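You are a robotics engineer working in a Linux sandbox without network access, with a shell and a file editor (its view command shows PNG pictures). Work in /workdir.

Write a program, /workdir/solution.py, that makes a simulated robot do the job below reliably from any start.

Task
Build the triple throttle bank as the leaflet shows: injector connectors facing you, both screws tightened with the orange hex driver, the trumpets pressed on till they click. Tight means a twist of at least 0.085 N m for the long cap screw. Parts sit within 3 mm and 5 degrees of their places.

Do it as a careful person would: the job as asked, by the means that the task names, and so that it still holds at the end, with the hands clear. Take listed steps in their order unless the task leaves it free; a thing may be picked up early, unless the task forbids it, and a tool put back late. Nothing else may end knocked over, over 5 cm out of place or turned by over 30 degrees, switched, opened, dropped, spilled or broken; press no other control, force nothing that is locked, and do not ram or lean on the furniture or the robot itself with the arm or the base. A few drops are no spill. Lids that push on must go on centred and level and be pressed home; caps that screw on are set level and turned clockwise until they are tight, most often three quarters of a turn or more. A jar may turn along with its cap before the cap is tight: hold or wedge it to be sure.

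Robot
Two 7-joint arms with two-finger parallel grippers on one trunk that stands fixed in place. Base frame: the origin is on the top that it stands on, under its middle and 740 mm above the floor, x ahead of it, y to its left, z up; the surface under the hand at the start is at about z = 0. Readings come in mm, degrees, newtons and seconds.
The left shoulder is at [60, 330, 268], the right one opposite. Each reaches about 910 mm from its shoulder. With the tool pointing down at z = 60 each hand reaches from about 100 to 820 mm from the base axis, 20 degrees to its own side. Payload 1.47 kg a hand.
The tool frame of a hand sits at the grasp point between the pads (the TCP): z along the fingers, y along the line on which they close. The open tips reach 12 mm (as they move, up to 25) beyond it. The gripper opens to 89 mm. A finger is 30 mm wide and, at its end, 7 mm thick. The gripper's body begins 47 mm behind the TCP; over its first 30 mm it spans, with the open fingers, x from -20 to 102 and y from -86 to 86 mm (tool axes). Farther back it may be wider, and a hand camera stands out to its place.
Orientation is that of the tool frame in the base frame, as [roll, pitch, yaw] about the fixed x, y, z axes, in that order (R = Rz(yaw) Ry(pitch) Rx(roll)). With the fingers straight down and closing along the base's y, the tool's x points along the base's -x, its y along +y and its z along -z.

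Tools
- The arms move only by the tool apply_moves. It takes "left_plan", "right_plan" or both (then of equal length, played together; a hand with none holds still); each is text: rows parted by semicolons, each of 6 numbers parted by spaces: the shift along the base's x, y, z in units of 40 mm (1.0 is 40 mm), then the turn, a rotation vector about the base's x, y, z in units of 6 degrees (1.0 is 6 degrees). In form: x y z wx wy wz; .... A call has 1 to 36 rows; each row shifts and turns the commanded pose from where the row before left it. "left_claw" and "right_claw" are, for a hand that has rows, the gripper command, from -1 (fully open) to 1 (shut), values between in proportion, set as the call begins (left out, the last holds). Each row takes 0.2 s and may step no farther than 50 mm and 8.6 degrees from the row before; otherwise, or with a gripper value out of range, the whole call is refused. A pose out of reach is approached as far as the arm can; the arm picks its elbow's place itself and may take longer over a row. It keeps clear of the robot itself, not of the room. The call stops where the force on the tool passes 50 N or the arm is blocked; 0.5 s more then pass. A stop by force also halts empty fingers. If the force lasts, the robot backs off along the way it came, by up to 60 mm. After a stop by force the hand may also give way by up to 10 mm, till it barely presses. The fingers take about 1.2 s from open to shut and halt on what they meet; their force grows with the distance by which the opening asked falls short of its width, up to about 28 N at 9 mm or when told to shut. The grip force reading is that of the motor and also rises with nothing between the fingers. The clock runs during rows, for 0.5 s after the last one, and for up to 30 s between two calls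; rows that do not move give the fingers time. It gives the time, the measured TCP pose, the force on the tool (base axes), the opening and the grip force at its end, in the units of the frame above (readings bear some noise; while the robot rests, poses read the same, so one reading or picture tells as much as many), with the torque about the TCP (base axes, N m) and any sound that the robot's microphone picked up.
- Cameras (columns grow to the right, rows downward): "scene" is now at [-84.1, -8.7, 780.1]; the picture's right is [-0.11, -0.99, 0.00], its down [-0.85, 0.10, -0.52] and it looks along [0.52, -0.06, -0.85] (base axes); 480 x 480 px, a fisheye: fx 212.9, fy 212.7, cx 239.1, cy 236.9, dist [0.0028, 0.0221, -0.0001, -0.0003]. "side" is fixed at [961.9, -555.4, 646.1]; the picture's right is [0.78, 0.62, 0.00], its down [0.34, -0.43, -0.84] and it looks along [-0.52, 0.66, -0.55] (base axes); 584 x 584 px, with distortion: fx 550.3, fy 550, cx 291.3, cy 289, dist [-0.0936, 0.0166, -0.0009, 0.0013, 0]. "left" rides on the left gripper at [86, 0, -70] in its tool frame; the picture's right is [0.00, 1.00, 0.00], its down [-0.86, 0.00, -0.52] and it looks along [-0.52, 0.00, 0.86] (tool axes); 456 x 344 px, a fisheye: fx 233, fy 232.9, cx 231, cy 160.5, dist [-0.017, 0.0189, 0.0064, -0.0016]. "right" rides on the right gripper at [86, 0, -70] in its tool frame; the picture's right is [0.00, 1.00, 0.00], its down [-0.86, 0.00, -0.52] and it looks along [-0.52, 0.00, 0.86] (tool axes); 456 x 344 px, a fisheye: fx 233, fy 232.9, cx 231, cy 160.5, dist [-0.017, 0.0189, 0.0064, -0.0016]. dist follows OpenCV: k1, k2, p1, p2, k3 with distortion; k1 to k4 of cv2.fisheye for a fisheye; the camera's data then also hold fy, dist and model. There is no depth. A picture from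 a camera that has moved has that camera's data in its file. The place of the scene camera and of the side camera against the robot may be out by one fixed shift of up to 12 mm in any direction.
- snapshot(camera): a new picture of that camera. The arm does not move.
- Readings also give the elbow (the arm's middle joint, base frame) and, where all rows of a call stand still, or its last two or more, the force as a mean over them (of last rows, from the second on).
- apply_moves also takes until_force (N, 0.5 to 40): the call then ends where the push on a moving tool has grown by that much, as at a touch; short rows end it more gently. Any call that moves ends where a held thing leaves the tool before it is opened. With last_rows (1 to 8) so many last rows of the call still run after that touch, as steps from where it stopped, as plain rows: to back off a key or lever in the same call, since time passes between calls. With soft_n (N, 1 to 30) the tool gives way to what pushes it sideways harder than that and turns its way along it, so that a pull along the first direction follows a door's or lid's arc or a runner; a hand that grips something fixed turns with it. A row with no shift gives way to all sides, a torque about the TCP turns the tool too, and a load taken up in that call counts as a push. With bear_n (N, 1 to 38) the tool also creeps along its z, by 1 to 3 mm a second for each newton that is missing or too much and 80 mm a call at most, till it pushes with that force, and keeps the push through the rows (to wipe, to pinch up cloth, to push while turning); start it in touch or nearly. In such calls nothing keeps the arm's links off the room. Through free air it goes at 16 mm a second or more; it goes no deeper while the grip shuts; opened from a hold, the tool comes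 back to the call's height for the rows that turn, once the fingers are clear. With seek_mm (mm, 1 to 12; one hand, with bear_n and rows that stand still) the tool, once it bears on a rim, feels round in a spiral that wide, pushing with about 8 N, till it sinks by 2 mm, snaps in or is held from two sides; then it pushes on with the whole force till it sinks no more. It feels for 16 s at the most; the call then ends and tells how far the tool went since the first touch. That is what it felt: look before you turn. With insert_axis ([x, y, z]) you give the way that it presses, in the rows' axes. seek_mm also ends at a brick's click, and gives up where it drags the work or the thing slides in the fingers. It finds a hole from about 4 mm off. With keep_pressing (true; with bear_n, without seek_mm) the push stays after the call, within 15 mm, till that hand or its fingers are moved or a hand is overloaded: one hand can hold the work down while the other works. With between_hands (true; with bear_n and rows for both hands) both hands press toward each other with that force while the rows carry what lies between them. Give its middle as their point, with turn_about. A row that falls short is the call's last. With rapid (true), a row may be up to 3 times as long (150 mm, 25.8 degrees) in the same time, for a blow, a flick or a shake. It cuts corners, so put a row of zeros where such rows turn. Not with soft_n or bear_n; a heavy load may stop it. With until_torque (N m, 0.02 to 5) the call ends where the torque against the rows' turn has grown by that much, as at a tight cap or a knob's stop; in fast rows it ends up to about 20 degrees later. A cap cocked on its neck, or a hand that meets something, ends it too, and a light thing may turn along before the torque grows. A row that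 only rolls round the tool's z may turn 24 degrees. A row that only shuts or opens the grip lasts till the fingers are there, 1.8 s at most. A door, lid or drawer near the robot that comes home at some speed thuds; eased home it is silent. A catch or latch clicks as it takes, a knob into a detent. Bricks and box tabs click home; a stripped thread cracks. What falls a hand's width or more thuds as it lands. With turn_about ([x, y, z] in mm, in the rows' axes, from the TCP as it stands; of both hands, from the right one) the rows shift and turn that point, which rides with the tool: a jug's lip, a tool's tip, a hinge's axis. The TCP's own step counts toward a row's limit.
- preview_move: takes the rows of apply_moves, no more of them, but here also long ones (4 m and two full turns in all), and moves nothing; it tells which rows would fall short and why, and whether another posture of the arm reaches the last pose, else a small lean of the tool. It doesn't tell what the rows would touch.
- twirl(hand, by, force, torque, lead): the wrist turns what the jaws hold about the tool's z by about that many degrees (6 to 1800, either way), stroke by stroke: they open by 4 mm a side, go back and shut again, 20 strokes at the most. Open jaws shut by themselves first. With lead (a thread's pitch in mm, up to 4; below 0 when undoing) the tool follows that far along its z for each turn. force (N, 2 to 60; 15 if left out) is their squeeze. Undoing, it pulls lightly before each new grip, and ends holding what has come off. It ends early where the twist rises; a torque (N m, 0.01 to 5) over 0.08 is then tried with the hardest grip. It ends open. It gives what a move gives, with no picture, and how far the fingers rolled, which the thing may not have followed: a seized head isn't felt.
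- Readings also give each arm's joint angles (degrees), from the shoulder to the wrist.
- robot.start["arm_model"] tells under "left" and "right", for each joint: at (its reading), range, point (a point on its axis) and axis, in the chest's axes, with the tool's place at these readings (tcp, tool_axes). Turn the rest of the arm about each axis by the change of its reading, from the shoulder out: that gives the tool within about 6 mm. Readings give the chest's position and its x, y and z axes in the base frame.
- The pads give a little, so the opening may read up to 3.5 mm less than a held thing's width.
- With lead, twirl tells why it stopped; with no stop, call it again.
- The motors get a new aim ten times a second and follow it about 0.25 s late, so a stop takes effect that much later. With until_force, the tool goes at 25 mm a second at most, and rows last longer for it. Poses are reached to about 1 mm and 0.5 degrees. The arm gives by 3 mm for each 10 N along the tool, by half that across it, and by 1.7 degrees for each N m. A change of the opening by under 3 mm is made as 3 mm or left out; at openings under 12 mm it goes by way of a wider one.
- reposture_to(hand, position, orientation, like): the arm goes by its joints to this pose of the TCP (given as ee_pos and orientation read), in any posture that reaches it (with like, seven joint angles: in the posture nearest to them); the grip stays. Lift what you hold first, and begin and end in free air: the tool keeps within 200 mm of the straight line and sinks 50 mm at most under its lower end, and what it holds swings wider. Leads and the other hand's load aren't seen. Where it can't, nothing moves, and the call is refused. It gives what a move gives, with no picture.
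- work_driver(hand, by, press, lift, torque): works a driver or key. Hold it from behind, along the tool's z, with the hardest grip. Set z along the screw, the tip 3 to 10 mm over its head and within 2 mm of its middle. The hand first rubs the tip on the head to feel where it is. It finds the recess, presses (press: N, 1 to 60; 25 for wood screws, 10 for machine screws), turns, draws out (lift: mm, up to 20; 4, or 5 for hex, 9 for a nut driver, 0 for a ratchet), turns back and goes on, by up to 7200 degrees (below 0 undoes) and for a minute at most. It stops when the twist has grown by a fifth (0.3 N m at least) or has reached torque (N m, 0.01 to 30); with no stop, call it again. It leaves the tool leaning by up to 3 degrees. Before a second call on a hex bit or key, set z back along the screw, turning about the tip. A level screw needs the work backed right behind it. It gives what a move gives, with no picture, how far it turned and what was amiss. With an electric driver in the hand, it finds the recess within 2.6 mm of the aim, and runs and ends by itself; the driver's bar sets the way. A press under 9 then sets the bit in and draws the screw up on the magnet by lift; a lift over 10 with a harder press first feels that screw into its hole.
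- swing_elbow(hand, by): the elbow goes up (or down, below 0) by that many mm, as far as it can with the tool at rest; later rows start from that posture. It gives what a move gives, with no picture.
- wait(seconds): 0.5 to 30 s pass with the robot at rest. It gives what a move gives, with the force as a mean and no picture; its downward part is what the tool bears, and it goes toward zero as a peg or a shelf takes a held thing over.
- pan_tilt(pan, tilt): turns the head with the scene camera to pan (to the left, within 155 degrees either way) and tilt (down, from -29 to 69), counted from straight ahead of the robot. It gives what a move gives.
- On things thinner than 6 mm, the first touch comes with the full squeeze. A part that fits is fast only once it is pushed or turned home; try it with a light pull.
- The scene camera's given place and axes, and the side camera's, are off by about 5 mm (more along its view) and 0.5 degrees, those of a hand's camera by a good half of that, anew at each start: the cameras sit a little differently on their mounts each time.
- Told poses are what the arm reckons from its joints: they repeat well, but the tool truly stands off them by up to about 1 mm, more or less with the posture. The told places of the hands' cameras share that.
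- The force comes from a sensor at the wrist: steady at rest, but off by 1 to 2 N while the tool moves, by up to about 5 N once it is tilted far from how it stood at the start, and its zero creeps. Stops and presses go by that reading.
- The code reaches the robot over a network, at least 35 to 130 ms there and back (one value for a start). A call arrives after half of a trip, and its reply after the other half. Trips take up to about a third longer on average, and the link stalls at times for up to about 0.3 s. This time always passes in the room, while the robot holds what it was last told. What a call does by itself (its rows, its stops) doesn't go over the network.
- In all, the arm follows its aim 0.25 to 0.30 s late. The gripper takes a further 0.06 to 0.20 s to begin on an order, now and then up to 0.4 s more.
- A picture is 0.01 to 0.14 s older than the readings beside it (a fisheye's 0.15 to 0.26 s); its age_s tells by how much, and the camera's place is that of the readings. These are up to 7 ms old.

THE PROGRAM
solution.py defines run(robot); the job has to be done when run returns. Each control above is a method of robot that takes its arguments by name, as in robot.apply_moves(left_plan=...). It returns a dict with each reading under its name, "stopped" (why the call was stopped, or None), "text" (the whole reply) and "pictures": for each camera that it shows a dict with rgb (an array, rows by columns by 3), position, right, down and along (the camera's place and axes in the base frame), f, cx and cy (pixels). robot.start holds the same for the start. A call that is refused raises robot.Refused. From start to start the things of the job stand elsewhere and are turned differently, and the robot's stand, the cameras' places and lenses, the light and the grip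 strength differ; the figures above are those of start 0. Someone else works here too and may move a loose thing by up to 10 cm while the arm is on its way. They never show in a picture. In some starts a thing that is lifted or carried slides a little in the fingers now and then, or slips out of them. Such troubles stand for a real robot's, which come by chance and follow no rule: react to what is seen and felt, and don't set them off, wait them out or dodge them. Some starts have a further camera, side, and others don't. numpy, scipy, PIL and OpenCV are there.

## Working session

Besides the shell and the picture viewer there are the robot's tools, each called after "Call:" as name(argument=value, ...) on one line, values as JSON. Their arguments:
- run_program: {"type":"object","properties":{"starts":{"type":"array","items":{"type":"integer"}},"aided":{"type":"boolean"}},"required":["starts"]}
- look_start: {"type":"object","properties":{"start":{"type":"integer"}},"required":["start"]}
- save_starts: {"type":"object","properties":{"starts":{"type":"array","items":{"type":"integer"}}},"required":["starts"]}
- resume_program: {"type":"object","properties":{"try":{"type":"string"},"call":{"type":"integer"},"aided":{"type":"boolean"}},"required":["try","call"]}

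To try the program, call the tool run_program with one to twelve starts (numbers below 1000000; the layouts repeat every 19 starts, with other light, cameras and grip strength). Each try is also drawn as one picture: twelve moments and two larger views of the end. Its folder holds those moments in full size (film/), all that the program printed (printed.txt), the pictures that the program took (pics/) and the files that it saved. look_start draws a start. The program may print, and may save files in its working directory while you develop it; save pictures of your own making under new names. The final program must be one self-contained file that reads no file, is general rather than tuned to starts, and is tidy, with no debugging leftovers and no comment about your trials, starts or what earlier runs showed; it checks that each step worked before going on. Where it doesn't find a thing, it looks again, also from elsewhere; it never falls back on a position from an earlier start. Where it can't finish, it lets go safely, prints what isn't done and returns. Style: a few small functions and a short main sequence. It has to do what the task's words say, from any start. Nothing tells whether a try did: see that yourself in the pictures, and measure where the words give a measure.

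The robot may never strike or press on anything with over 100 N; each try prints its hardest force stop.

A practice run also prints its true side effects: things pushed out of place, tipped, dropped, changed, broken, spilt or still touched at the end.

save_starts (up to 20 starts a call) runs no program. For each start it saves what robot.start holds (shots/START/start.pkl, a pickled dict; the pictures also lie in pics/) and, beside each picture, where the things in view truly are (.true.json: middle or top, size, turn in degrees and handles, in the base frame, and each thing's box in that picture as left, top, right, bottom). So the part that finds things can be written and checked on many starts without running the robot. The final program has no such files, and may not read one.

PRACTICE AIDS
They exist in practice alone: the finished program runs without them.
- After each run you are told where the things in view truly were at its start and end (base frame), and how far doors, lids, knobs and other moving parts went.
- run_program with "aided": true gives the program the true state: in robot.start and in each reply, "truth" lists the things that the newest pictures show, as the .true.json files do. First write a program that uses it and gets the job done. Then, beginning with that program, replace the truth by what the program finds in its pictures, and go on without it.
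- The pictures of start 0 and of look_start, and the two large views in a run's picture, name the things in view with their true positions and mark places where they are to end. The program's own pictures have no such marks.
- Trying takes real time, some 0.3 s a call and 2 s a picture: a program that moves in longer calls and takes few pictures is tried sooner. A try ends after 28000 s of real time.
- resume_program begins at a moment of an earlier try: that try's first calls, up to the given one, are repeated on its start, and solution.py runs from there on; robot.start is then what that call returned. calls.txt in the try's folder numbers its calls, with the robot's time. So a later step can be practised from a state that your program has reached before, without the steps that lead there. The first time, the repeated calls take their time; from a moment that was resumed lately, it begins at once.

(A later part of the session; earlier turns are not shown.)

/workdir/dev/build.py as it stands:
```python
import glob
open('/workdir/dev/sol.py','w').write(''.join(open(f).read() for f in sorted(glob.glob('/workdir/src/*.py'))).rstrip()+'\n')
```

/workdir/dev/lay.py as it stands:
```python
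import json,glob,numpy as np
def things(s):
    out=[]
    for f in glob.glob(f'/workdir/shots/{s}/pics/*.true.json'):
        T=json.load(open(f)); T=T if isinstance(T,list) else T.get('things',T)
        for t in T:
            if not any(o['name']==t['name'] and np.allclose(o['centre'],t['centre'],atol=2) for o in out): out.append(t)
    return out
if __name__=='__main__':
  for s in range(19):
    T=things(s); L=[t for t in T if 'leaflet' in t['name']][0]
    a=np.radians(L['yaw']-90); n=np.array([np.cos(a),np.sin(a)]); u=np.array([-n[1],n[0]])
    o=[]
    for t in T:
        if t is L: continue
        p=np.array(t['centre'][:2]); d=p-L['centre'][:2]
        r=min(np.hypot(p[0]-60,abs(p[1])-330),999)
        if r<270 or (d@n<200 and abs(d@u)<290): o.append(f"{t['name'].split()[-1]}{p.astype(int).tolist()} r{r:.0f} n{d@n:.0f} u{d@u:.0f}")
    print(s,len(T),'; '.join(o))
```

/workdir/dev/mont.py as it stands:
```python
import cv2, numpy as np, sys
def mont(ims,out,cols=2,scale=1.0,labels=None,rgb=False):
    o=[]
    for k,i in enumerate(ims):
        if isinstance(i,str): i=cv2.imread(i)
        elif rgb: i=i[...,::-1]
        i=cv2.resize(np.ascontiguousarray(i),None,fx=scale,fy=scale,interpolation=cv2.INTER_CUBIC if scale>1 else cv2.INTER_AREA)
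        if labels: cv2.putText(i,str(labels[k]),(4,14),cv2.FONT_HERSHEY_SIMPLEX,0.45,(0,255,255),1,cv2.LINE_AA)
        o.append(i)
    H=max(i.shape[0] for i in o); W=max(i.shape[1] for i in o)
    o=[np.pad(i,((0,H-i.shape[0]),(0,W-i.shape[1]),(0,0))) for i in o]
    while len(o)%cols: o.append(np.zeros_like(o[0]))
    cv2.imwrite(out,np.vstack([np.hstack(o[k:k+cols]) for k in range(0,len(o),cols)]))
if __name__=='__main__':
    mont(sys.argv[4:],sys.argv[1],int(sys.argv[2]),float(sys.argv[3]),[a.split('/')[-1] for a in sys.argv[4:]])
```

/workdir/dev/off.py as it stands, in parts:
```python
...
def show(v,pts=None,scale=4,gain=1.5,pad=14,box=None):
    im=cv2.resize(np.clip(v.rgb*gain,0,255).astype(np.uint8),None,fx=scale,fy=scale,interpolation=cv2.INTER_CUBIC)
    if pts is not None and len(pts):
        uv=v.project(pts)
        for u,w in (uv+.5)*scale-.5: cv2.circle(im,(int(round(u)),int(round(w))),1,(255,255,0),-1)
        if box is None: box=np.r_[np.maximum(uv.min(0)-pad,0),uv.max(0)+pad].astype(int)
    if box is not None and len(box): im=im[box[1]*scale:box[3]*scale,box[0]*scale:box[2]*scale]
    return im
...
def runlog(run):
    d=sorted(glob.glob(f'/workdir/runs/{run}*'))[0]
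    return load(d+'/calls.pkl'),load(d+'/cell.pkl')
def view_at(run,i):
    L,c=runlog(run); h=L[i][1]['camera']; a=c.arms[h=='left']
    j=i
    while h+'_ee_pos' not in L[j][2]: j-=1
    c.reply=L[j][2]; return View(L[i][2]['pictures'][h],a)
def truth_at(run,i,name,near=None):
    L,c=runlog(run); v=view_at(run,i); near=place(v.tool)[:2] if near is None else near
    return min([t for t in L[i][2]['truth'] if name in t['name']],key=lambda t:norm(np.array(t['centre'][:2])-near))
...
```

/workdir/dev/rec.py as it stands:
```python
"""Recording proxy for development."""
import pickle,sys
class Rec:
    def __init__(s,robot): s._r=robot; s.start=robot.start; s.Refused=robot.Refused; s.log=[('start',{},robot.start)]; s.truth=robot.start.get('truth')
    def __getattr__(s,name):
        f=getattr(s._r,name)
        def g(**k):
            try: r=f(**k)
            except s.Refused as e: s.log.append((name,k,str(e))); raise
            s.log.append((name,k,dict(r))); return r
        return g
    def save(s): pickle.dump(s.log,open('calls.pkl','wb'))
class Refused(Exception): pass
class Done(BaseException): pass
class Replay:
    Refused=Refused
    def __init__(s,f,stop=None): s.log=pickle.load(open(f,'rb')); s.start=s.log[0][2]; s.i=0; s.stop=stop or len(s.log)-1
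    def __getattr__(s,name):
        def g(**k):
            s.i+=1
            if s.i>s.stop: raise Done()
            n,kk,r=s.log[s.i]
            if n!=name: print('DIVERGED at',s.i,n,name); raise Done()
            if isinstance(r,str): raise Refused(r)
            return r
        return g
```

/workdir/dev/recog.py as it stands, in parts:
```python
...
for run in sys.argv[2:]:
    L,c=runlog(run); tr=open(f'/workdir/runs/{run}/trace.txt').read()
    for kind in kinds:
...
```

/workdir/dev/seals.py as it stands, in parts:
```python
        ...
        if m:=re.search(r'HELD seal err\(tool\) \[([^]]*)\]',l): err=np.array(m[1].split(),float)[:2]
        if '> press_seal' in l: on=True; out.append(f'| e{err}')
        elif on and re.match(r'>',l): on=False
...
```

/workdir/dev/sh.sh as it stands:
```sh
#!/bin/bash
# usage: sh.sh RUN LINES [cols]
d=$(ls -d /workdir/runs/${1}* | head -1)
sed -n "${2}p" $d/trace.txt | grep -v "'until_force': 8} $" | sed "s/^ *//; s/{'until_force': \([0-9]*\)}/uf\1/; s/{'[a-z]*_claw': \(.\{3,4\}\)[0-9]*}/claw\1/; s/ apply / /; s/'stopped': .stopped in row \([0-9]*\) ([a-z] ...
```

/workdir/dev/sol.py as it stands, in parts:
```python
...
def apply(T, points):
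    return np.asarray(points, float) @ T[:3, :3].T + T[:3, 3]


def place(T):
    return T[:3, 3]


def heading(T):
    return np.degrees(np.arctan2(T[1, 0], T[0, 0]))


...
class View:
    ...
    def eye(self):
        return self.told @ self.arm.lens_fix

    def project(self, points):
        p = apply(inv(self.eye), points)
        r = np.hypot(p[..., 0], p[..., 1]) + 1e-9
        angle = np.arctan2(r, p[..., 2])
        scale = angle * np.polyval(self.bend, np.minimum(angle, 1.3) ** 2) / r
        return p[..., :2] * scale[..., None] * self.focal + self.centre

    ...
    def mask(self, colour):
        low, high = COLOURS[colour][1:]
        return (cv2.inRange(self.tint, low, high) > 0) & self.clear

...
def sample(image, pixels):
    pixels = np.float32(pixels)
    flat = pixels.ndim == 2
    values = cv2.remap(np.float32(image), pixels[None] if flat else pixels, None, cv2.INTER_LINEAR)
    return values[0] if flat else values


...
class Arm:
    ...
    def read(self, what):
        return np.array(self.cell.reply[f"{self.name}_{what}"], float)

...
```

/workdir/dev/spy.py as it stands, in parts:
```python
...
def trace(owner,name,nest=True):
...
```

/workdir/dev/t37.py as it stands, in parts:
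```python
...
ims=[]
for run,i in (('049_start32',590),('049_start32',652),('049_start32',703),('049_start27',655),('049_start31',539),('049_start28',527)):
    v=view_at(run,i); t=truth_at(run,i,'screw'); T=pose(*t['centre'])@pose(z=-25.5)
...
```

```bash
cd /workdir/dev; cat > t41.py <<'EOF'
from off import *
import re
ims=[]
for run in ('049_start31','050_start37','050_start34'):
    L=open(f'/workdir/runs/{run}/trace.txt').read().split('\n'); on=False; n=0
    for l in L:
        if '> press_seal' in l: on=True
        elif l.startswith('>'): on=False
        if on and (m:=re.search(r'#(\d+) look TRUE seal \[(\S+), (\S+), (\S+)\] y(\S+) t(\d+)',l)) and n<6:
            v=view_at(run,int(m[1])); uv=v.project(np.array([[float(m[2]),float(m[3]),52]]))[0]; n+=1
            im=show(v,None,4,1.8,box=np.r_[uv-(35,35),uv+(35,35)].astype(int)).copy(); cv2.putText(im,f'{m[1]} z{m[4]} t{m[6]}',(4,18),0,0.6,(255,255,0),1); ims.append(im[:276,:276])
from PIL import Image
Image.fromarray(np.vstack([np.hstack(ims[i:i+6]) for i in (0,6,12)])).save('/workdir/my/t41.png')
EOF
python3 t41.py
```

```text
(no output)
```

View /workdir/my/t41.png

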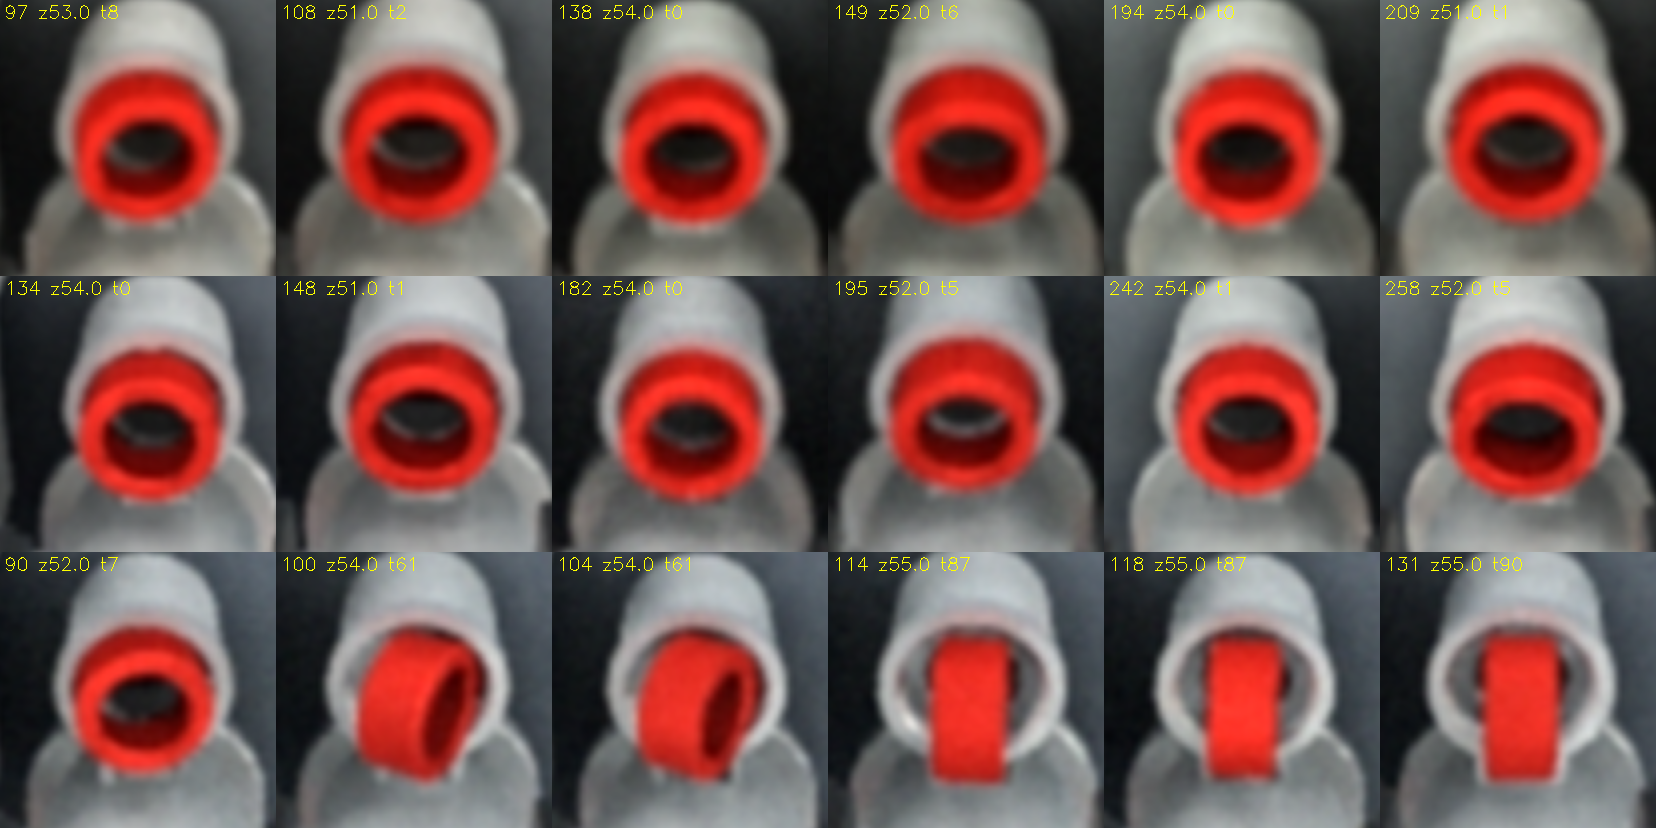

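```bash
cd /workdir/dev; f() { grep -vE "fit_part|fit_body|repos |^#[0-9]+ look$|SLIDE|^< check|^> (check|let_go|resting|plan_grasp|close_in|sight|recover|fetch)|^< (close|fetch)|^! " ; }; n=$(grep -n PRINT ../runs/050_start33/trace.txt | cut -d: -f1 | tr '\n' ' '); echo $n; set -- $n; ./sh.sh 050_start33 "$(($1-22)),$(($3+60))" 150 | f | head -90
```

```text
348 381 415 1415
< sight seal[376.1 -94.8 -0.0 h0.0] s0.64
< plan_grasp ([-0.0 -0.0 28.5 h-90.0] True)
#184 223s r [368.1 -112.6 150.5 h66.9] F [0.1 0.  0. ] w 34.5 claw0.23 
#187 look TRUE seal [376.0, -95.0, 6.0] y104.0 t0
#191 look TRUE seal [376.0, -95.0, 6.0] y104.0 t0
> take right seal[376.0 -94.7 -0.0 h-0.0] s1.00 [-0.0 -0.0 28.5 h-90.0]
#195 238s r [376.9 -94.5 36.1 h-90.2] F [-0.4 -0.2  0.8] w 33.9 uf8 {TOUCH r4}
PRINT Trouble: the right hand met something.
#196 239s r [376.1 -94.9 96.0 h-90.3] F [ 0.  -0.1 -0.2] w 34.5  
#199 look TRUE seal [376.0, -95.0, 6.0] y104.0 t0
< sight seal[376.1 -94.8 -0.0 h-0.0] s0.66
< plan_grasp ([-3.5 -6.1 28.5 h-120.0] True)
#200 245s r [360.6 -107.1 151.1 h36.6] F [-0.1  0.  -0.2] w 34.5 claw0.23 
#203 look TRUE seal [376.0, -95.0, 6.0] y104.0 t0
#210 look TRUE seal [376.0, -95.0, 6.0] y104.0 t0
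> take right seal[375.9 -94.5 -0.0 h-0.0] s1.00 [-3.5 -6.1 28.5 h-120.0]
#214 262s r [373.1 -101.2 36.0 h-119.8] F [-0.1 -0.5  0.7] w 34.5 uf8 {TOUCH r4}
PRINT Trouble: the right hand met something.
#215 264s r [372.6 -100.3 96.3 h-119.8] F [-0.3 -0.2 -0.2] w 34.5  
#218 look TRUE seal [376.0, -95.0, 6.0] y104.0 t0
< sight seal[376.0 -94.8 -0.0 h0.0] s0.67
< plan_grasp ([0.0 -0.0 28.5 h75.0] True)
> draw_out right seal[376.0 -94.8 -0.0 h0.0] s0.67
#219 272s r [360.0 -106.9 150.9 h36.6] F [-0.2 -0.1 -0.2] w 0.0 claw1.0 
#222 285s r [376.5 -93.4 33.7 h-60.0 t25.1] F [ 0.  -1.3  2.1] w 0.0 uf3 {TOUCH r35}
#223 286s r [376.7 -92.7 33.4 h-60.0 t25.1] F [ 0.6 -1.   3.9] w 0.0  
#224 289s r [363.5 -117.7 33.7 h-60.1 t25.1] F [ 0.2 -1.7  4.6] w 0.0 uf12 {TOUCH r13}
#225 291s r [362.5 -117.2 116.3 h-60.1 t25.1] F [-0.1 -1.   0.4] w 0.0  
#228 look TRUE seal [364.0, -121.0, 6.0] y80.0 t0
< sight seal[364.0 -121.0 -0.0 h0.0] s0.70
< plan_grasp (None False)
> draw_out right seal[364.0 -121.0 -0.0 h0.0] s0.70
PRINT Trouble: the seal at [ 364. -121.] cannot be reached.
#231 look TRUE injector [322.0, -122.0, 34.0] y30.0 t0 TRUE seal [364.0, -121.0, 6.0] y80.0 t0
< sight seal[363.8 -120.7 -0.0 h-0.0] s0.74
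< plan_grasp ([1.4 5.3 30.0 h-105.0 t15.0] False)
#232 302s r [347.7 -132.4 150.8 h34.6] F [ 0.1 -0.2 -0.2] w 33.9 claw0.23 
#235 look TRUE seal [364.0, -121.0, 6.0] y80.0 t0
#238 look TRUE seal [364.0, -121.0, 6.0] y80.0 t0
> take right seal[364.0 -120.2 -0.0 h0.0] s0.96 [1.4 5.3 30.0 h-105.0 t15.0]
#245 318s r [365.5 -114.4 30.5 h-105.0 t14.9] F [ 0.  -0.2  0.3] w 21.2 claw0.53 
#247 look TRUE seal [364.0, -121.0, 6.0] y81.0 t0
#248 320s r [365.1 -114.7 40.0 h-105.0 t14.9] F [ 0.  -0.3 -0.4] w 21.2  
#249 322s r [365.5 -114.7 110.4 h-105.0 t14.8] F [ 0.1 -0.6 -0.5] w 21.2  
> put_back right
< resting_place seal[490.0 -450.0 0.0 h-0.0] s1.00
#255 HELD seal err(tool) [0.7 0.5 0.7] tilt 1 dyaw  w 21.2
#256 334s r [490.8 -445.1 43.3 h-104.9 t14.9] F [ 0.1 -0.4 -0.3] w 21.2 uf5 
#257 338s r [490.6 -445.0 30.2 h-104.9 t14.8] F [ 0.1 -0.3 -0.1] w 21.2 uf3 {TOUCH r17}
#258 339s r [490.6 -445.0 30.2 h-104.9 t14.8] F [ 0.  -0.3 -0.2] w 30.7 claw0.30 
#259 341s r [490.3 -445.2 115.2 h-104.9 t14.9] F [-0.4 -0.4 -0.5] w 30.7  
#262 look TRUE seal [489.0, -451.0, 6.0] y85.0 t0
< sight seal[489.2 -450.2 -0.0 h-0.0] s0.74
< plan_grasp ([-0.0 0.0 28.5 h-15.0] True)
#263 347s r [470.9 -444.6 151.4 h-15.7] F [ 0.  -0.2 -0.3] w 33.9 claw0.23 
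```

```bash
cd /workdir/dev; f() { grep -vE "fit_part|fit_body|repos |^#[0-9]+ look$|^< check|^> (check|let_go|resting|plan_grasp|close_in|sight|recover|fetch)|^< (close|fetch)|^! " ; }; n=$(grep -n PRINT ../runs/050_start36/trace.txt | cut -d: -f1 | tr '\n' ' '); echo $n; set -- $n; ./sh.sh 050_start36 "$(($1-20)),$(($1+45))" 150 | f | head -32;  ./sh.sh 050_start36 "$(($3-20)),$(($3+150))" 150 | f | head -70
```

```text
553 1177 1562
#322 401s r [596.2 -390.3 80.1 h2.6] F [ 0.4 -0.2  0.1] w 11.9 claw1.0 
#324 look TRUE injector [598.0, -384.0, 34.0] y153.0 t0
#325 403s r [595.8 -390.1 89.9 h2.6] F [ 0.2 -0.2 -0.3] w 11.9  
#326 404s r [596.1 -389.8 159.4 h2.6] F [ 0.2  0.2 -0.5] w 11.9  
> offer right [0.0 0.0 35.0 h0.0] 22
#330 HELD injector err(tool) [-33.6  -8.1 133.3] tilt 90 dyaw 38 w 0.0
REFUSED reposture_to {'hand': 'right', 'position': [576.8449319730573, -256.1329554074953, 186.81083707932402], 'orientation': [-179.13376883653552, 2
> seen_at right injector [0.0 0.0 35.0 h0.0]
PRINT Trouble: the injector is not in its place.
#335 look TRUE injector [422.0, -505.0, 34.0] y-162.0 t0
< sight injector[424.7 -511.2 -0.0 h106.2] s0.59
< plan_grasp ([-0.0 -0.0 79.9 h-90.0] True)
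#336 416s r [406.7 -503.2 207.3 h-26.4] F [0.2 0.  0.2] w 24.0 claw0.46 
#339 look TRUE injector [422.0, -505.0, 34.0] y-162.0 t0
#343 look TRUE injector [422.0, -505.0, 34.0] y-162.0 t0
> take right injector[424.8 -511.2 0.0 h106.2] s0.86 [-0.0 -0.0 79.9 h-90.0]
#349 429s r [424.4 -511.0 80.4 h16.0] F [ 0.2 -0.1  0.2] w 11.9 claw1.0 
#351 look TRUE injector [422.0, -505.0, 34.0] y-162.0 t0
#352 431s r [425.1 -511.1 90.5 h16.0] F [ 0.1  0.  -0.4] w 11.9  
#353 433s r [425.0 -510.8 160.2 h16.0] F [ 0.4  0.  -0.4] w 11.9  
> offer right [0.0 0.0 35.0 h0.0] 22

#982 1638s l [437.2 487.4 50.2 h15.2] F [-0.1  0.1  0.1] w 53.2 claw1.0 
#984 look TRUE trumpet [437.0, 487.0, 23.0] y-67.0 t0
#985 1640s l [436.6 487.2 59.9 h15.2] F [ 0.1  0.  -0.7] w 53.2  
#986 1642s l [436.9 487.0 129.6 h15.2] F [-0.1 -0.2 -1.1] w 53.2  
> offer left [-50.0 80.0 76.0 h0.0] 7.50
#990 HELD trumpet err(tool) [-115.8  -27.2  159.1] tilt 87 dyaw  w 0.0
REFUSED reposture_to {'hand': 'left', 'position': [480.46269010983474, 274.0514133144204, 216.95117170555469], 'orientation': [-178.80464933981708, -2
> seen_at left trumpet [-50.0 80.0 76.0 h0.0]
PRINT Trouble: the trumpet is not in its place.
#998 look TRUE trumpet [369.0, 312.0, 26.0] y-81.0 t87
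#1001 look TRUE trumpet [369.0, 312.0, 26.0] y-81.0 t87
< sight fallen trumpet[383.2 313.4 -0.0 h4.2] s0.59
< plan_grasp ([0.0 0.0 30.0 h-0.0] False)
#1002 1656s l [363.0 314.3 191.9 h-2.8] F [ 0.  -0.2 -0.4] w 65.1 claw-0.4 
#1005 look TRUE trumpet [369.0, 312.0, 26.0] y-81.0 t87
#1008 look TRUE trumpet [369.0, 312.0, 26.0] y-81.0 t87
> take left fallen trumpet[383.0 313.1 0.0 h4.2] s0.95 [0.0 0.0 30.0 h-0.0]
#1011 1667s l [382.8 312.7 29.8 h4.3] F [ 0.2 -0.1 -0.3] w 53.2 claw1.0 
#1013 look TRUE trumpet [369.0, 312.0, 26.0] y-81.0 t86
#1014 1670s l [383.6 313.2 39.7 h4.3] F [ 0.3 -0.2 -1. ] w 53.2  
#1015 1671s l [383.0 313.7 109.7 h4.3] F [ 0.  -0.1 -1.1] w 53.2  
> put_back left
< resting_place fallen trumpet[400.0 420.0 0.0 h-0.0] s1.00
#1018 HELD trumpet err(tool) [0.8 0.1 0.5] tilt 86 dyaw  w 53.2
SLIDE blue [-0.2 -0.1  0.1] tilt -0.5 s0.96
#1019 1678s l [400.7 420.5 43.7 h0.2 t0.4] F [ 0.2 -0.2 -0.8] w 53.2 uf5 
#1020 1682s l [400.7 420.6 29.7 h0.2 t0.3] F [ 0.3  0.1 -0.1] w 53.2 uf3 {TOUCH r17}
#1021 1684s l [400.7 420.6 29.7 h0.2 t0.3] F [ 0.4 -0.1 -0.7] w 62.1 claw-0.4 
#1022 1686s l [400.5 421.6 114.9 h0.1] F [ 0.4  0.  -0.5] w 62.1  
#1025 look TRUE trumpet [387.0, 420.0, 26.0] y-85.0 t87
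< sight fallen trumpet[401.3 420.7 -0.0 h-0.0] s0.59
< plan_grasp ([1.7 -0.0 34.6 h0.0 t38.0] False)
#1026 1690s l [380.4 415.0 192.2 h14.7] F [ 0.1 -0.3 -0.6] w 65.1 claw-0.4 
#1029 look TRUE trumpet [387.0, 420.0, 26.0] y-85.0 t87
#1032 look TRUE trumpet [387.0, 420.0, 26.0] y-85.0 t87
> take left fallen trumpet[401.4 420.7 -0.0 h0.1] s0.82 [1.7 -0.0 34.6 h0.0 t38.0]
#1035 1702s l [402.9 420.8 35.1 h0.0 t38.1] F [0.8 0.1 1.2] w 53.2 claw1.0 
#1037 look TRUE trumpet [386.0, 421.0, 26.0] y-84.0 t86
#1038 1704s l [402.7 421.0 44.9 h0.0 t38.1] F [ 0.7  0.1 -0.4] w 53.2  
#1039 1706s l [403.0 420.3 114.9 h0.0 t38.1] F [ 1.   0.4 -0.3] w 53.2  
> put_back left
< resting_place trumpet[400.0 420.0 -0.0 h0.0] s1.00
#1044 HELD trumpet err(tool) [ 0.7 -0.2 -0.4] tilt 15 dyaw  w 53.2
SLIDE blue [0.  0.2 0.4] tilt 0.1 s1.00
#1045 1716s l [399.6 419.3 56.1 h-89.9 t33.4] F [ 0.8 -0.4 -0.9] w 53.2 uf5 
#1046 1719s l [399.6 418.8 46.9 h-89.9 t33.4] F [ 0.5 -0.3 -0.7] w 53.2 uf3 {TOUCH r12}
#1047 1720s l [399.6 418.8 46.9 h-89.9 t33.4] F [ 0.5 -0.3 -0.5] w 62.1 claw-0.4 
#1048 1722s l [399.2 418.9 132.0 h-89.9 t33.3] F [ 0.9 -0.4 -0.6] w 62.1  
#1051 look TRUE trumpet [399.0, 414.0, 23.0] y-124.0 t0
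< sight trumpet[399.5 414.8 -0.0 h-0.0] s0.70
< plan_grasp ([-0.0 0.0 50.0 h15.0] True)
#1052 1729s l [380.2 414.2 184.2 h14.8] F [ 0.4 -0.4 -0.4] w 65.1 claw-0.4 
#1055 look TRUE trumpet [399.0, 414.0, 23.0] y-124.0 t0
#1060 look TRUE trumpet [399.0, 414.0, 23.0] y-124.0 t0
> take left trumpet[399.3 414.5 -0.0 h-0.0] s0.98 [-0.0 0.0 50.0 h15.0]
#1069 1746s l [399.0 413.9 49.9 h14.8] F [0.  0.1 0. ] w 52.4 claw1.0 
#1071 look TRUE trumpet [399.0, 414.0, 23.0] y-124.0 t0
#1072 1748s l [399.3 414.4 59.2 h14.8] F [ 0.1 -0.1 -1.1] w 52.4  
#1073 1750s l [398.7 414.2 130.1 h14.8] F [ 0.1  0.3 -0.8] w 52.4  
> offer left [-50.0 80.0 76.0 h0.0] 7.50
#1080 HELD trumpet err(tool) [ 0.2 -0.2 -0.2] tilt 0 dyaw  w 52.4
SLIDE blue [ 0.3 -0.2  0.3] tilt 0.0 s0.90
< offer [399.9 54.9 125.9 h-0.4]
> feel_in left [399.9 54.9 125.9 h-0.4] 7.50 2.50
#1086 1766s l [399.7 55.0 126.3 h-0.3] F [ 0.7 -0.1  0.3] w 52.4 uf6 {TOUCH r10}
```

```bash
cd /workdir/dev; cat > t42.py <<'EOF'
from off import *
from PIL import Image
ims=[]
for run,i in (('050_start33',199),('050_start33',203),('050_start33',13),('050_start33',16)):
    L,c=runlog(run)
    while L[i][0]!='snapshot': i+=1
    v=view_at(run,i); B=v.arm.body
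    P=np.vstack([np.linspace(a,b,60) for a,b in (((-85,-150,12),(47,-150,12)),((47,-150,12),(47,150,12)),((47,150,12),(-85,150,12)),((-85,150,12),(-85,-150,12)))])
    ims.append(show(v,apply(B,P),2,1.6,box=[0,0,456,300]))
Image.fromarray(np.vstack([np.hstack(ims[:2]),np.hstack(ims[2:])])).save('/workdir/my/t42.png')
EOF
python3 t42.py
```

```text
(no output)
```

View /workdir/my/t42.png

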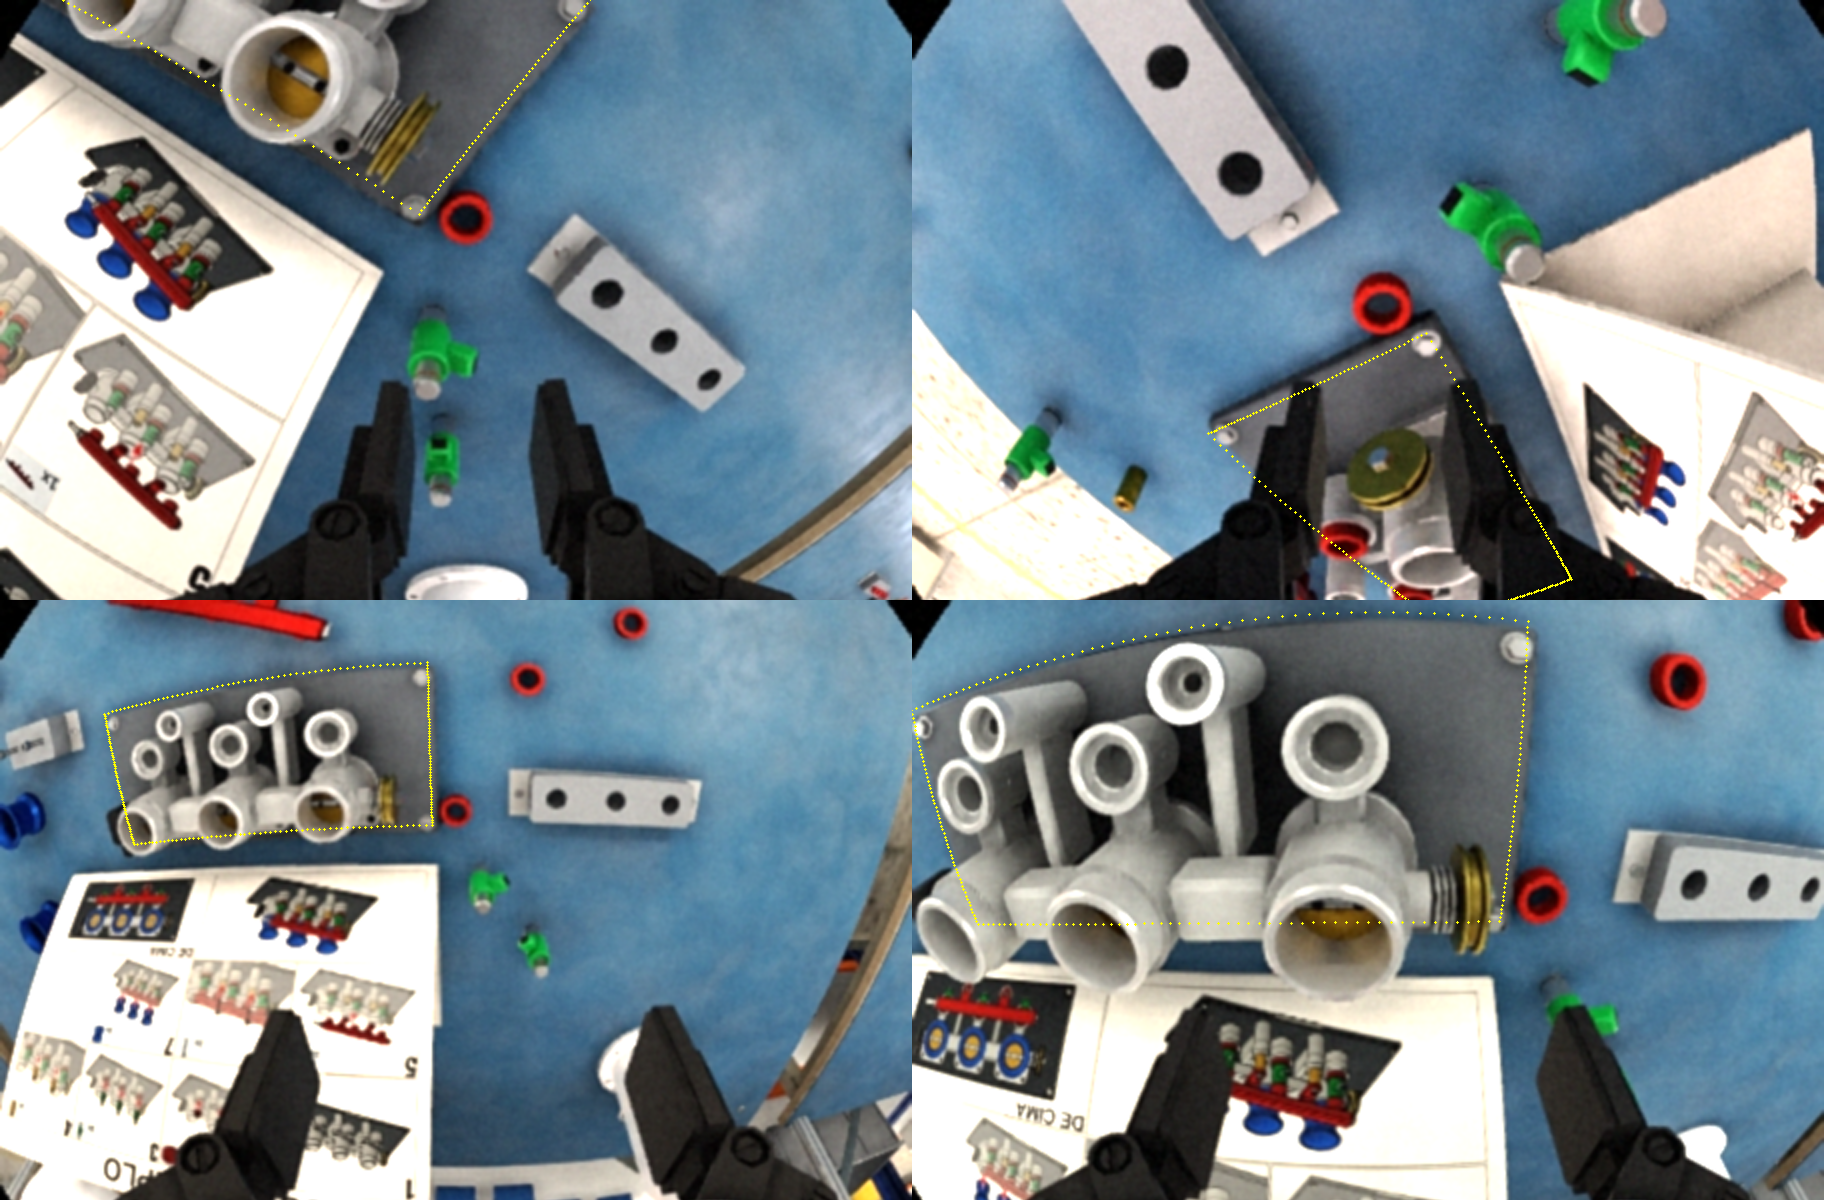

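```bash
cd /workdir/dev; cat > t43.py <<'EOF'
from off import *
for run in ('050_start33','049_start31','050_start35'):
    L,c=runlog(run); idx=[i for i,l in enumerate(L[:260]) if l[0]=='snapshot']
    res={}
    for name,p0,n in (('-y',[(x,-150) for x in (-70,-40,0,30)],(0,-1)),('+y',[(x,150) for x in (-20,0,30)],(0,1)),('+x',[(47,y) for y in (-120,-60,0,60,120)],(1,0)),('-x',[(-85,y) for y in (-145,-140,140,145)],(-1,0))):
        out=[]
        for i in idx:
            v=view_at(run,i); B=v.arm.body; eye=place(inv(B)@v.eye); m=v.mask('bench')
            for p in p0:
                z=0 if (eye[:2]-p)@n>5 else 12
                s=np.arange(-12,14,0.25); P=apply(B,np.c_[np.array(p)+s[:,None]*n,np.full(len(s),z)]); uv=v.project(P)
                if norm(eye[:2]-p)>140 or eye[2]>330 or sample(v.clear,uv).min()<0.9: continue
                b=sample(m,uv)>0.5
                if b[-12:].all() and not b[:12].any(): out.append(s[np.where(~b)[0].max()])
        res[name]=(len(out),np.percentile(out,[25,50,75]) if out else None)
    print(run,res)
EOF
python3 t43.py; grep -n "85\|150\|47\b\|66 " ../src/f_cell.py ../src/d_search.py
```

```text
050_start33 {'-y': (54, array([3.5, 3.8, 4.5])), '+y': (6, array([-0.8, -0.5, -0.2])), '+x': (59, array([-3.5, -2.8, -1.5])), '-x': (26, array([6.2, 6.6, 7. ]))}
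049_start31 {'-y': (23, array([3.5, 4. , 4.2])), '+y': (20, array([-1.2, -1. , -0.7])), '+x': (76, array([-3.2, -2.9, -1.4])), '-x': (2, array([6.2, 6.2, 6.2]))}
050_start35 {'-y': (16, array([3.4, 3.8, 4. ])), '+y': (18, array([-1. , -0.8, -0.3])), '+x': (82, array([-3.5, -2.6, -1. ])), '-x': (2, array([6.6, 6.8, 6.9]))}
../src/f_cell.py:7:SEARCH = block((360, 490, 620), range(-450, 451, 150), [210])
../src/f_cell.py:16:BODY_TOP = np.vstack([sheet((-85, 47), (-150, 150), PLATE - 2), sheet((-74, -26), (-134, 134), 84)]
../src/f_cell.py:133:        return within(self.body @ pose(-19), points, 66 + margin, 150 + margin)
../src/d_search.py:64:    ground = view.mask("bench") | view.draw([block((-24, 47), (-150, 150), [PLATE])], body)
```

```bash
cd /workdir/dev; f() { grep -vE "fit_body|repos |^#[0-9]+ look$|^< check|^> (check|let_go|resting|plan_grasp|close_in|sight|recover|fetch)|^< (close|fetch)|^! " ; }; n=$(grep -n PRINT ../runs/050_start37/trace.txt | cut -d: -f1 | tr '\n' ' '); echo $n; set -- $n; for k in $1 $2; do ./sh.sh 050_start37 "$((k-9)),$k" 150 | f; done;  ./sh.sh 050_start37 "$(($3-22)),$(($4+3))" 150 | f | grep -v fit_part | head -60; ./sh.sh 050_start37 "$(($5-6)),$(($5+42))" 150 | f
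```

```text
145 186 540 748 1413 1586 1732 1892
= fit_part () seal[510.2 -78.8 -0.0 h0.0] s0.74 -> seal[510.5 -78.6 -0.0 h0.0] s0.94
#67 look TRUE seal [510.0, -78.0, 6.0] y61.0 t0
= fit_part () seal[510.5 -78.6 -0.0 h0.0] s0.94 -> seal[510.4 -78.4 -0.0 h0.0] s0.98
> take right seal[510.4 -78.4 -0.0 h0.0] s0.98 [-0.0 -0.0 28.5 h-60.0]
#68 93s r [511.0 -78.1 36.4 h-59.9] F [-0.1 -0.2  0.8] w 33.5 uf8 {TOUCH r4}
PRINT Trouble: the right hand met something.

> take right seal[510.6 -78.7 -0.0 h0.0] s0.86 [-0.0 -0.0 28.5 h120.0]
#89 118s r [511.6 -78.2 36.3 h120.2] F [ 0.1 -0.1  0.6] w 33.5 uf8 {TOUCH r4}
PRINT Trouble: the right hand met something.

#306 look TRUE injector [487.0, -129.0, 34.0] y-80.0 t0
> take right injector[493.9 -129.1 0.0 h20.7] s0.72 [0.0 0.0 79.9 h0.0]
#310 376s r [494.6 -128.7 79.9 h20.6] F [-0.3 -0.1 -0.2] w 11.7 claw1.0 
#312 look TRUE injector [487.0, -130.0, 34.0] y-80.0 t0
#313 378s r [494.3 -128.4 90.3 h20.6] F [-0.3 -0.3 -0.6] w 11.7  
#314 380s r [494.1 -128.9 159.8 h20.6] F [-0.5 -0.2 -0.5] w 11.7  
> offer right [0.0 -80.0 35.0 h0.0] 22
#318 HELD injector err(tool) [-15.1  -1.8   0.3] tilt 0 dyaw 170 w 11.7
SLIDE green [-5.3  0.   4.6] tilt -5.0 s0.64
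PRINT Trouble: the injector has slid askew in the fingers.
#319 386s r [449.9 -6.0 214.7 h0.4] F [-0.3  0.  -0.5] w 11.7  
> put_back right
< resting_place injector[520.0 -420.0 0.0 h-0.0] s1.00
#323 HELD injector err(tool) [-13.   -2.1  -5.1] tilt 5 dyaw 170 w 11.7
SLIDE green [ 0.2 -0.  -1.1] tilt 0.1 s0.64
#324 395s r [518.0 -421.8 98.7 h0.1 t4.8] F [-0.4  0.  -0.3] w 11.7 uf5 
#325 400s r [518.4 -421.9 80.0 h0.2 t4.8] F [-0.3 -0.3  0.5] w 11.7 uf3 {TOUCH r21}
#326 401s r [518.3 -421.9 79.9 h0.2 t4.8] F [-0.2 -0.2  0. ] w 20.3 claw0.52 
#327 404s r [517.9 -422.2 164.7 h0.2 t4.8] F [-0.3 -0.3 -0.4] w 20.3  
#330 look TRUE injector [517.0, -420.0, 34.0] y-100.0 t0
#333 look TRUE injector [562.0, -125.0, 34.0] y-136.0 t0
< sight injector[566.6 -130.7 0.0 h131.8] s0.57
< plan_grasp ([0.0 -0.0 79.9 h-90.0] True)
#334 411s r [555.2 -146.7 206.7 h51.3] F [-0.5  0.  -0.1] w 23.7 claw0.46 
#337 look TRUE injector [562.0, -125.0, 34.0] y-136.0 t0
#344 look TRUE injector [562.0, -125.0, 34.0] y-136.0 t0
> take right injector[567.2 -130.4 0.0 h132.2] s0.88 [0.0 -0.0 79.9 h-90.0]
#355 430s r [567.9 -130.3 79.1 h42.3] F [-0.3 -0.4 -0.3] w 12.0 claw1.0 
#357 look TRUE injector [562.0, -125.0, 34.0] y-136.0 t1
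#358 432s r [567.5 -130.7 89.4 h42.3] F [-0.7 -0.4 -0.6] w 12.0  
#359 434s r [567.3 -130.8 159.4 h42.3] F [-0.2 -0.5 -0.6] w 12.0  
> offer right [0.0 -80.0 35.0 h0.0] 22
#366 HELD injector err(tool) [-2.   0.3  0.1] tilt 0 dyaw 3 w 12.0
SLIDE green [-1.2 -0.2  0.4] tilt -1.2 s0.81
< offer [450.4 -5.5 114.1 h-92.8]
> feel_in right [450.4 -5.5 114.1 h-92.8] 22 5
#368 449s r [450.3 -5.5 114.2 h-92.8 t0.4] F [-0.6 -0.6  0.6] w 12.0 uf6 {TOUCH r19}
#369 450s r [450.3 -5.6 114.1 h-92.8 t0.4] F [-0.5 -0.5  0.1] w 20.3 claw0.52 
#370 451s r [450.3 -5.5 154.1 h-92.8 t0.4] F [-0.2 -0.5 -0.1] w 20.3  
> seen_at right injector [0.0 -80.0 35.0 h0.0]
#372 look TRUE seal [450.0, -5.0, 51.0] y45.0 t0 TRUE injector [457.0, -4.0, 69.0] y93.0 t0
< seen_at [0.3 0.4 0.3 h2.7]
#375 look TRUE injector [268.0, -324.0, 34.0] y56.0 t0
< sight injector[262.2 -320.6 -0.0 h-32.6] s0.56
< plan_grasp ([1.7 2.9 79.7 h60.0 t10.0] False)
#376 459s r [269.4 -320.3 207.9 h2.7 t11.9] F [-0.1 -0.5 -0.2] w 23.7 claw0.46 
#379 look TRUE injector [268.0, -324.0, 34.0] y56.0 t0
#384 look TRUE injector [268.0, -324.0, 34.0] y56.0 t0
> take right injector[262.9 -320.5 0.0 h-34.0] s0.82 [1.7 2.9 79.7 h60.0 t10.0]
#395 476s r [266.8 -319.2 80.0 h26.1 t10.0] F [-0.1 -0.1  0. ] w 12.0 claw1.0 
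#397 look TRUE injector [268.0, -324.0, 34.0] y56.0 t1
#398 479s r [266.1 -319.1 89.9 h26.1 t9.9] F [-0.3 -0.5 -0.6] w 12.0  
#399 480s r [266.0 -318.6 159.8 h26.1 t10.0] F [-0.4 -0.3 -0.6] w 12.0  
> put_back right
< resting_place injector[520.0 -420.0 0.0 h-0.0] s1.00
#403 HELD injector err(tool) [ 0.1 -0.9 -0.1] tilt 1 dyaw 1 w 12.0
SLIDE green [-0.6  0.2  0.5] tilt -0.6 s0.84
#404 487s r [522.6 -417.5 147.7 h60.8 t9.9] F [-0.3  0.  -0.1] w 12.0 uf5 {TOUCH r5}
#405 488s r [522.5 -417.5 147.6 h60.8 t9.9] F [-0.3 -0.2 -0.2] w 20.8 claw0.52 
#406 490s r [522.0 -417.3 232.4 h60.8 t9.8] F [-0.3 -0.2  0.1] w 20.8  
SLIDE orange [ 0.  -0.  11.8] tilt 0.0 s0.73
SLIDE black [-3.6 -0.3 -0.1] tilt -1.9 s0.61
SLIDE orange [ 0.  -0.   1.5] tilt 0.0 s0.63
SLIDE black [-2.2  0.  -0.1] tilt -1.2 s0.64
PRINT Trouble: the driver has slid askew in the fingers.
> put_back left
< resting_place driver[570.1 426.5 4.0 h-149.9] s1.00
#885 HELD driver err(tool) [ 4.4  1.8 -3.6] tilt 7 dyaw 150 w 26.8
SLIDE orange [ 0.  -0.   0.9] tilt 0.0 s0.61
SLIDE black [0.2 0.2 0. ] tilt 0.1 s0.70
SLIDE orange [ 0.  -0.  -0.1] tilt 0.0 s0.61
SLIDE black [0.3 0.  0. ] tilt 0.2 s0.66
> feel_in left [569.3 427.7 131.0 h-30.2 t3.0] 50 7
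#891 1244s l [569.5 428.2 172.8 h-30.1 t2.9] F [0.5 0.1 0.4] w 26.8 uf6 {TOUCH r11}
#892 1245s l [569.2 427.4 183.7 h-30.1 t2.9] F [ 0.4  0.4 -0.9] w 26.8  
#898 1252s l [570.2 427.7 172.7 h-30.1 t3.0] F [0.5 0.2 0.3] w 26.8 uf6 {TOUCH r12}
#899 1253s l [569.5 427.9 184.0 h-30.1 t3.0] F [ 0.5  0.4 -1. ] w 26.8  
#903 1258s l [570.0 428.7 172.8 h-30.1 t3.0] F [0.1 0.2 0.6] w 26.8 uf6 {TOUCH r11}
#904 1260s l [569.2 427.3 183.0 h-30.1 t2.9] F [ 0.4  0.4 -0.6] w 26.8  
#908 1266s l [569.0 429.3 172.6 h-30.1 t3.0] F [-0.1  0.3  0.3] w 26.8 uf6 {TOUCH r11}
#909 1267s l [569.3 428.3 184.4 h-30.1 t3.0] F [ 0.4  0.3 -0.8] w 26.8  
```

```bash
cd /workdir/dev; ./sh.sh 050_start37 "495,522" 150 | grep -v "repos"; ./sh.sh 050_start37 "560,578" 150; cat > t44.py <<'EOF'
from off import *
from PIL import Image
run='050_start37'; L,c=runlog(run); ims=[]
idx=[i for i in range(290,332) if L[i][0]=='snapshot']; print(idx)
for i in idx:
    v=view_at(run,i); t=truth_at(run,i,'injector',(487,-129) if i<315 else None); uv=v.project(np.array([t['centre']]))[0]
    im=show(v,None,4,1.5,box=np.r_[np.maximum(uv-(50,55),0),np.maximum(uv-(50,55),0)+(100,110)].astype(int)).copy(); cv2.putText(im,f"{i} y{t['yaw']-90} hand{heading(v.tool):.0f}",(4,18),0,0.6,(255,255,0),1); ims.append(im[:436,:396])
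while len(ims)%4: ims.append(ims[0]*0)
Image.fromarray(np.vstack([np.hstack(ims[i:i+4]) for i in range(0,len(ims),4)])).save('/workdir/my/t44.png')
EOF
python3 t44.py
```

```text
> fetch  injector
> sight right injector[493.6 -129.3 0.0 h-171.2] s0.62 0
#298 look TRUE injector [487.0, -129.0, 34.0] y-80.0 t0
= fit_part () injector[493.2 -129.2 0.0 h21.8] s1.00 -> injector[493.3 -129.2 0.0 h22.5] s0.79
= fit_part () fallen injector[483.9 -129.4 -0.0 h101.2] s1.00 -> fallen injector[483.0 -129.7 0.0 h101.1] s0.44
= fit_part () fallen injector[485.8 -135.3 0.0 h-61.3] s1.00 -> fallen injector[486.1 -135.4 -0.0 h-58.6] s0.44
= fit_part () fallen injector[493.2 -125.9 0.0 h77.0] s1.00 -> fallen injector[493.2 -125.8 0.0 h78.3] s0.39
= fit_part () injector[567.0 -130.3 0.0 h133.3] s1.00 -> injector[567.0 -130.3 0.0 h133.1] s0.93
= fit_part () fallen injector[569.0 -127.0 -0.0 h-46.5] s1.00 -> fallen injector[569.1 -127.1 0.0 h-46.6] s0.33
= fit_part () fallen injector[566.8 -124.7 -0.0 h65.0] s1.00 -> fallen injector[566.6 -125.1 -0.0 h63.9] s0.35
= fit_part () fallen injector[565.5 -129.9 -0.0 h-36.8] s1.00 -> fallen injector[565.6 -130.2 0.0 h-36.8] s0.57
= fit_part () spacer[570.8 -135.5 0.0 h-0.0] s1.00 -> spacer[571.4 -135.1 0.0 h0.0] s0.26
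< sight injector[493.3 -129.2 0.0 h22.5] s0.38
> plan_grasp right injector[493.3 -129.2 0.0 h22.5] s0.38
< plan_grasp ([0.0 0.0 79.9 h0.0] True)
> close_in right injector[493.3 -129.2 0.0 h22.5] s0.38 [0.0 0.0 79.9 h0.0]
#299 365s r [475.1 -138.1 206.9 h24.8] F [-0.1 -0.3 -0.1] w 23.9 claw0.46 
#302 look TRUE injector [487.0, -129.0, 34.0] y-80.0 t0
= fit_part () injector[493.3 -129.2 0.0 h22.5] s0.38 -> injector[493.6 -129.4 0.0 h20.7] s0.83
#306 look TRUE injector [487.0, -129.0, 34.0] y-80.0 t0
= fit_part () injector[493.6 -129.4 0.0 h20.7] s0.83 -> injector[493.9 -129.1 0.0 h20.7] s0.72
< close_in injector[493.9 -129.1 0.0 h20.7] s0.72
> take right injector[493.9 -129.1 0.0 h20.7] s0.72 [0.0 0.0 79.9 h0.0]

#330 look TRUE injector [517.0, -420.0, 34.0] y-100.0 t0
= fit_part () injector[566.6 -128.5 0.0 h99.5] s1.00 -> injector[566.7 -128.2 0.0 h99.1] s0.85
= fit_part () fallen injector[555.5 -100.5 -0.0 h175.2] s1.00 -> fallen injector[555.4 -100.9 -0.0 h175.4] s0.46
= fit_part () fallen injector[563.2 -93.7 -0.0 h126.9] s1.00 -> fallen injector[563.4 -94.0 -0.0 h126.0] s0.56
= fit_part () fallen injector[565.7 -105.5 0.0 h93.2] s1.00 -> fallen injector[565.8 -105.5 0.0 h93.8] s0.74
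= fit_part () fallen injector[516.1 -416.1 -0.0 h68.6] s1.00 -> fallen injector[516.1 -416.1 -0.0 h64.9] s0.42
= fit_part () fallen injector[514.6 -422.1 0.0 h-99.0] s1.00 -> fallen injector[513.7 -421.9 0.0 h-95.3] s0.43
= fit_part () fallen injector[525.1 -418.9 -0.0 h65.1] s1.00 -> fallen injector[525.3 -419.0 -0.0 h60.7] s0.39
> sight right injector[567.2 -130.6 0.0 h131.9] s0.59 1
#331 408s repos r [554.8 -145.8 206.3 h51.6] F [-0.3 -0.2 -0.2] w 20.3  
#333 look TRUE injector [562.0, -125.0, 34.0] y-136.0 t0
= fit_part () injector[566.7 -130.6 0.0 h132.3] s1.00 -> injector[566.6 -130.7 0.0 h131.8] s0.92
= fit_part () fallen injector[556.0 -126.9 0.0 h73.5] s1.00 -> fallen injector[555.1 -127.1 -0.0 h76.6] s0.57
= fit_part () fallen injector[552.1 -129.7 -0.0 h-164.8] s1.00 -> fallen injector[552.3 -129.8 -0.0 h-163.6] s0.47
= fit_part () fallen injector[563.7 -128.6 -0.0 h-31.9] s1.00 -> fallen injector[563.6 -128.7 -0.0 h-32.2] s0.42
= fit_part () spacer[648.9 -146.4 -0.0 h0.0] s1.00 -> spacer[648.9 -146.3 -0.0 h0.0] s1.00
< sight injector[566.6 -130.7 0.0 h131.8] s0.57
> plan_grasp right injector[566.6 -130.7 0.0 h131.8] s0.57
< plan_grasp ([0.0 -0.0 79.9 h-90.0] True)

[290, 298, 302, 306, 312, 318, 323, 330]
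```

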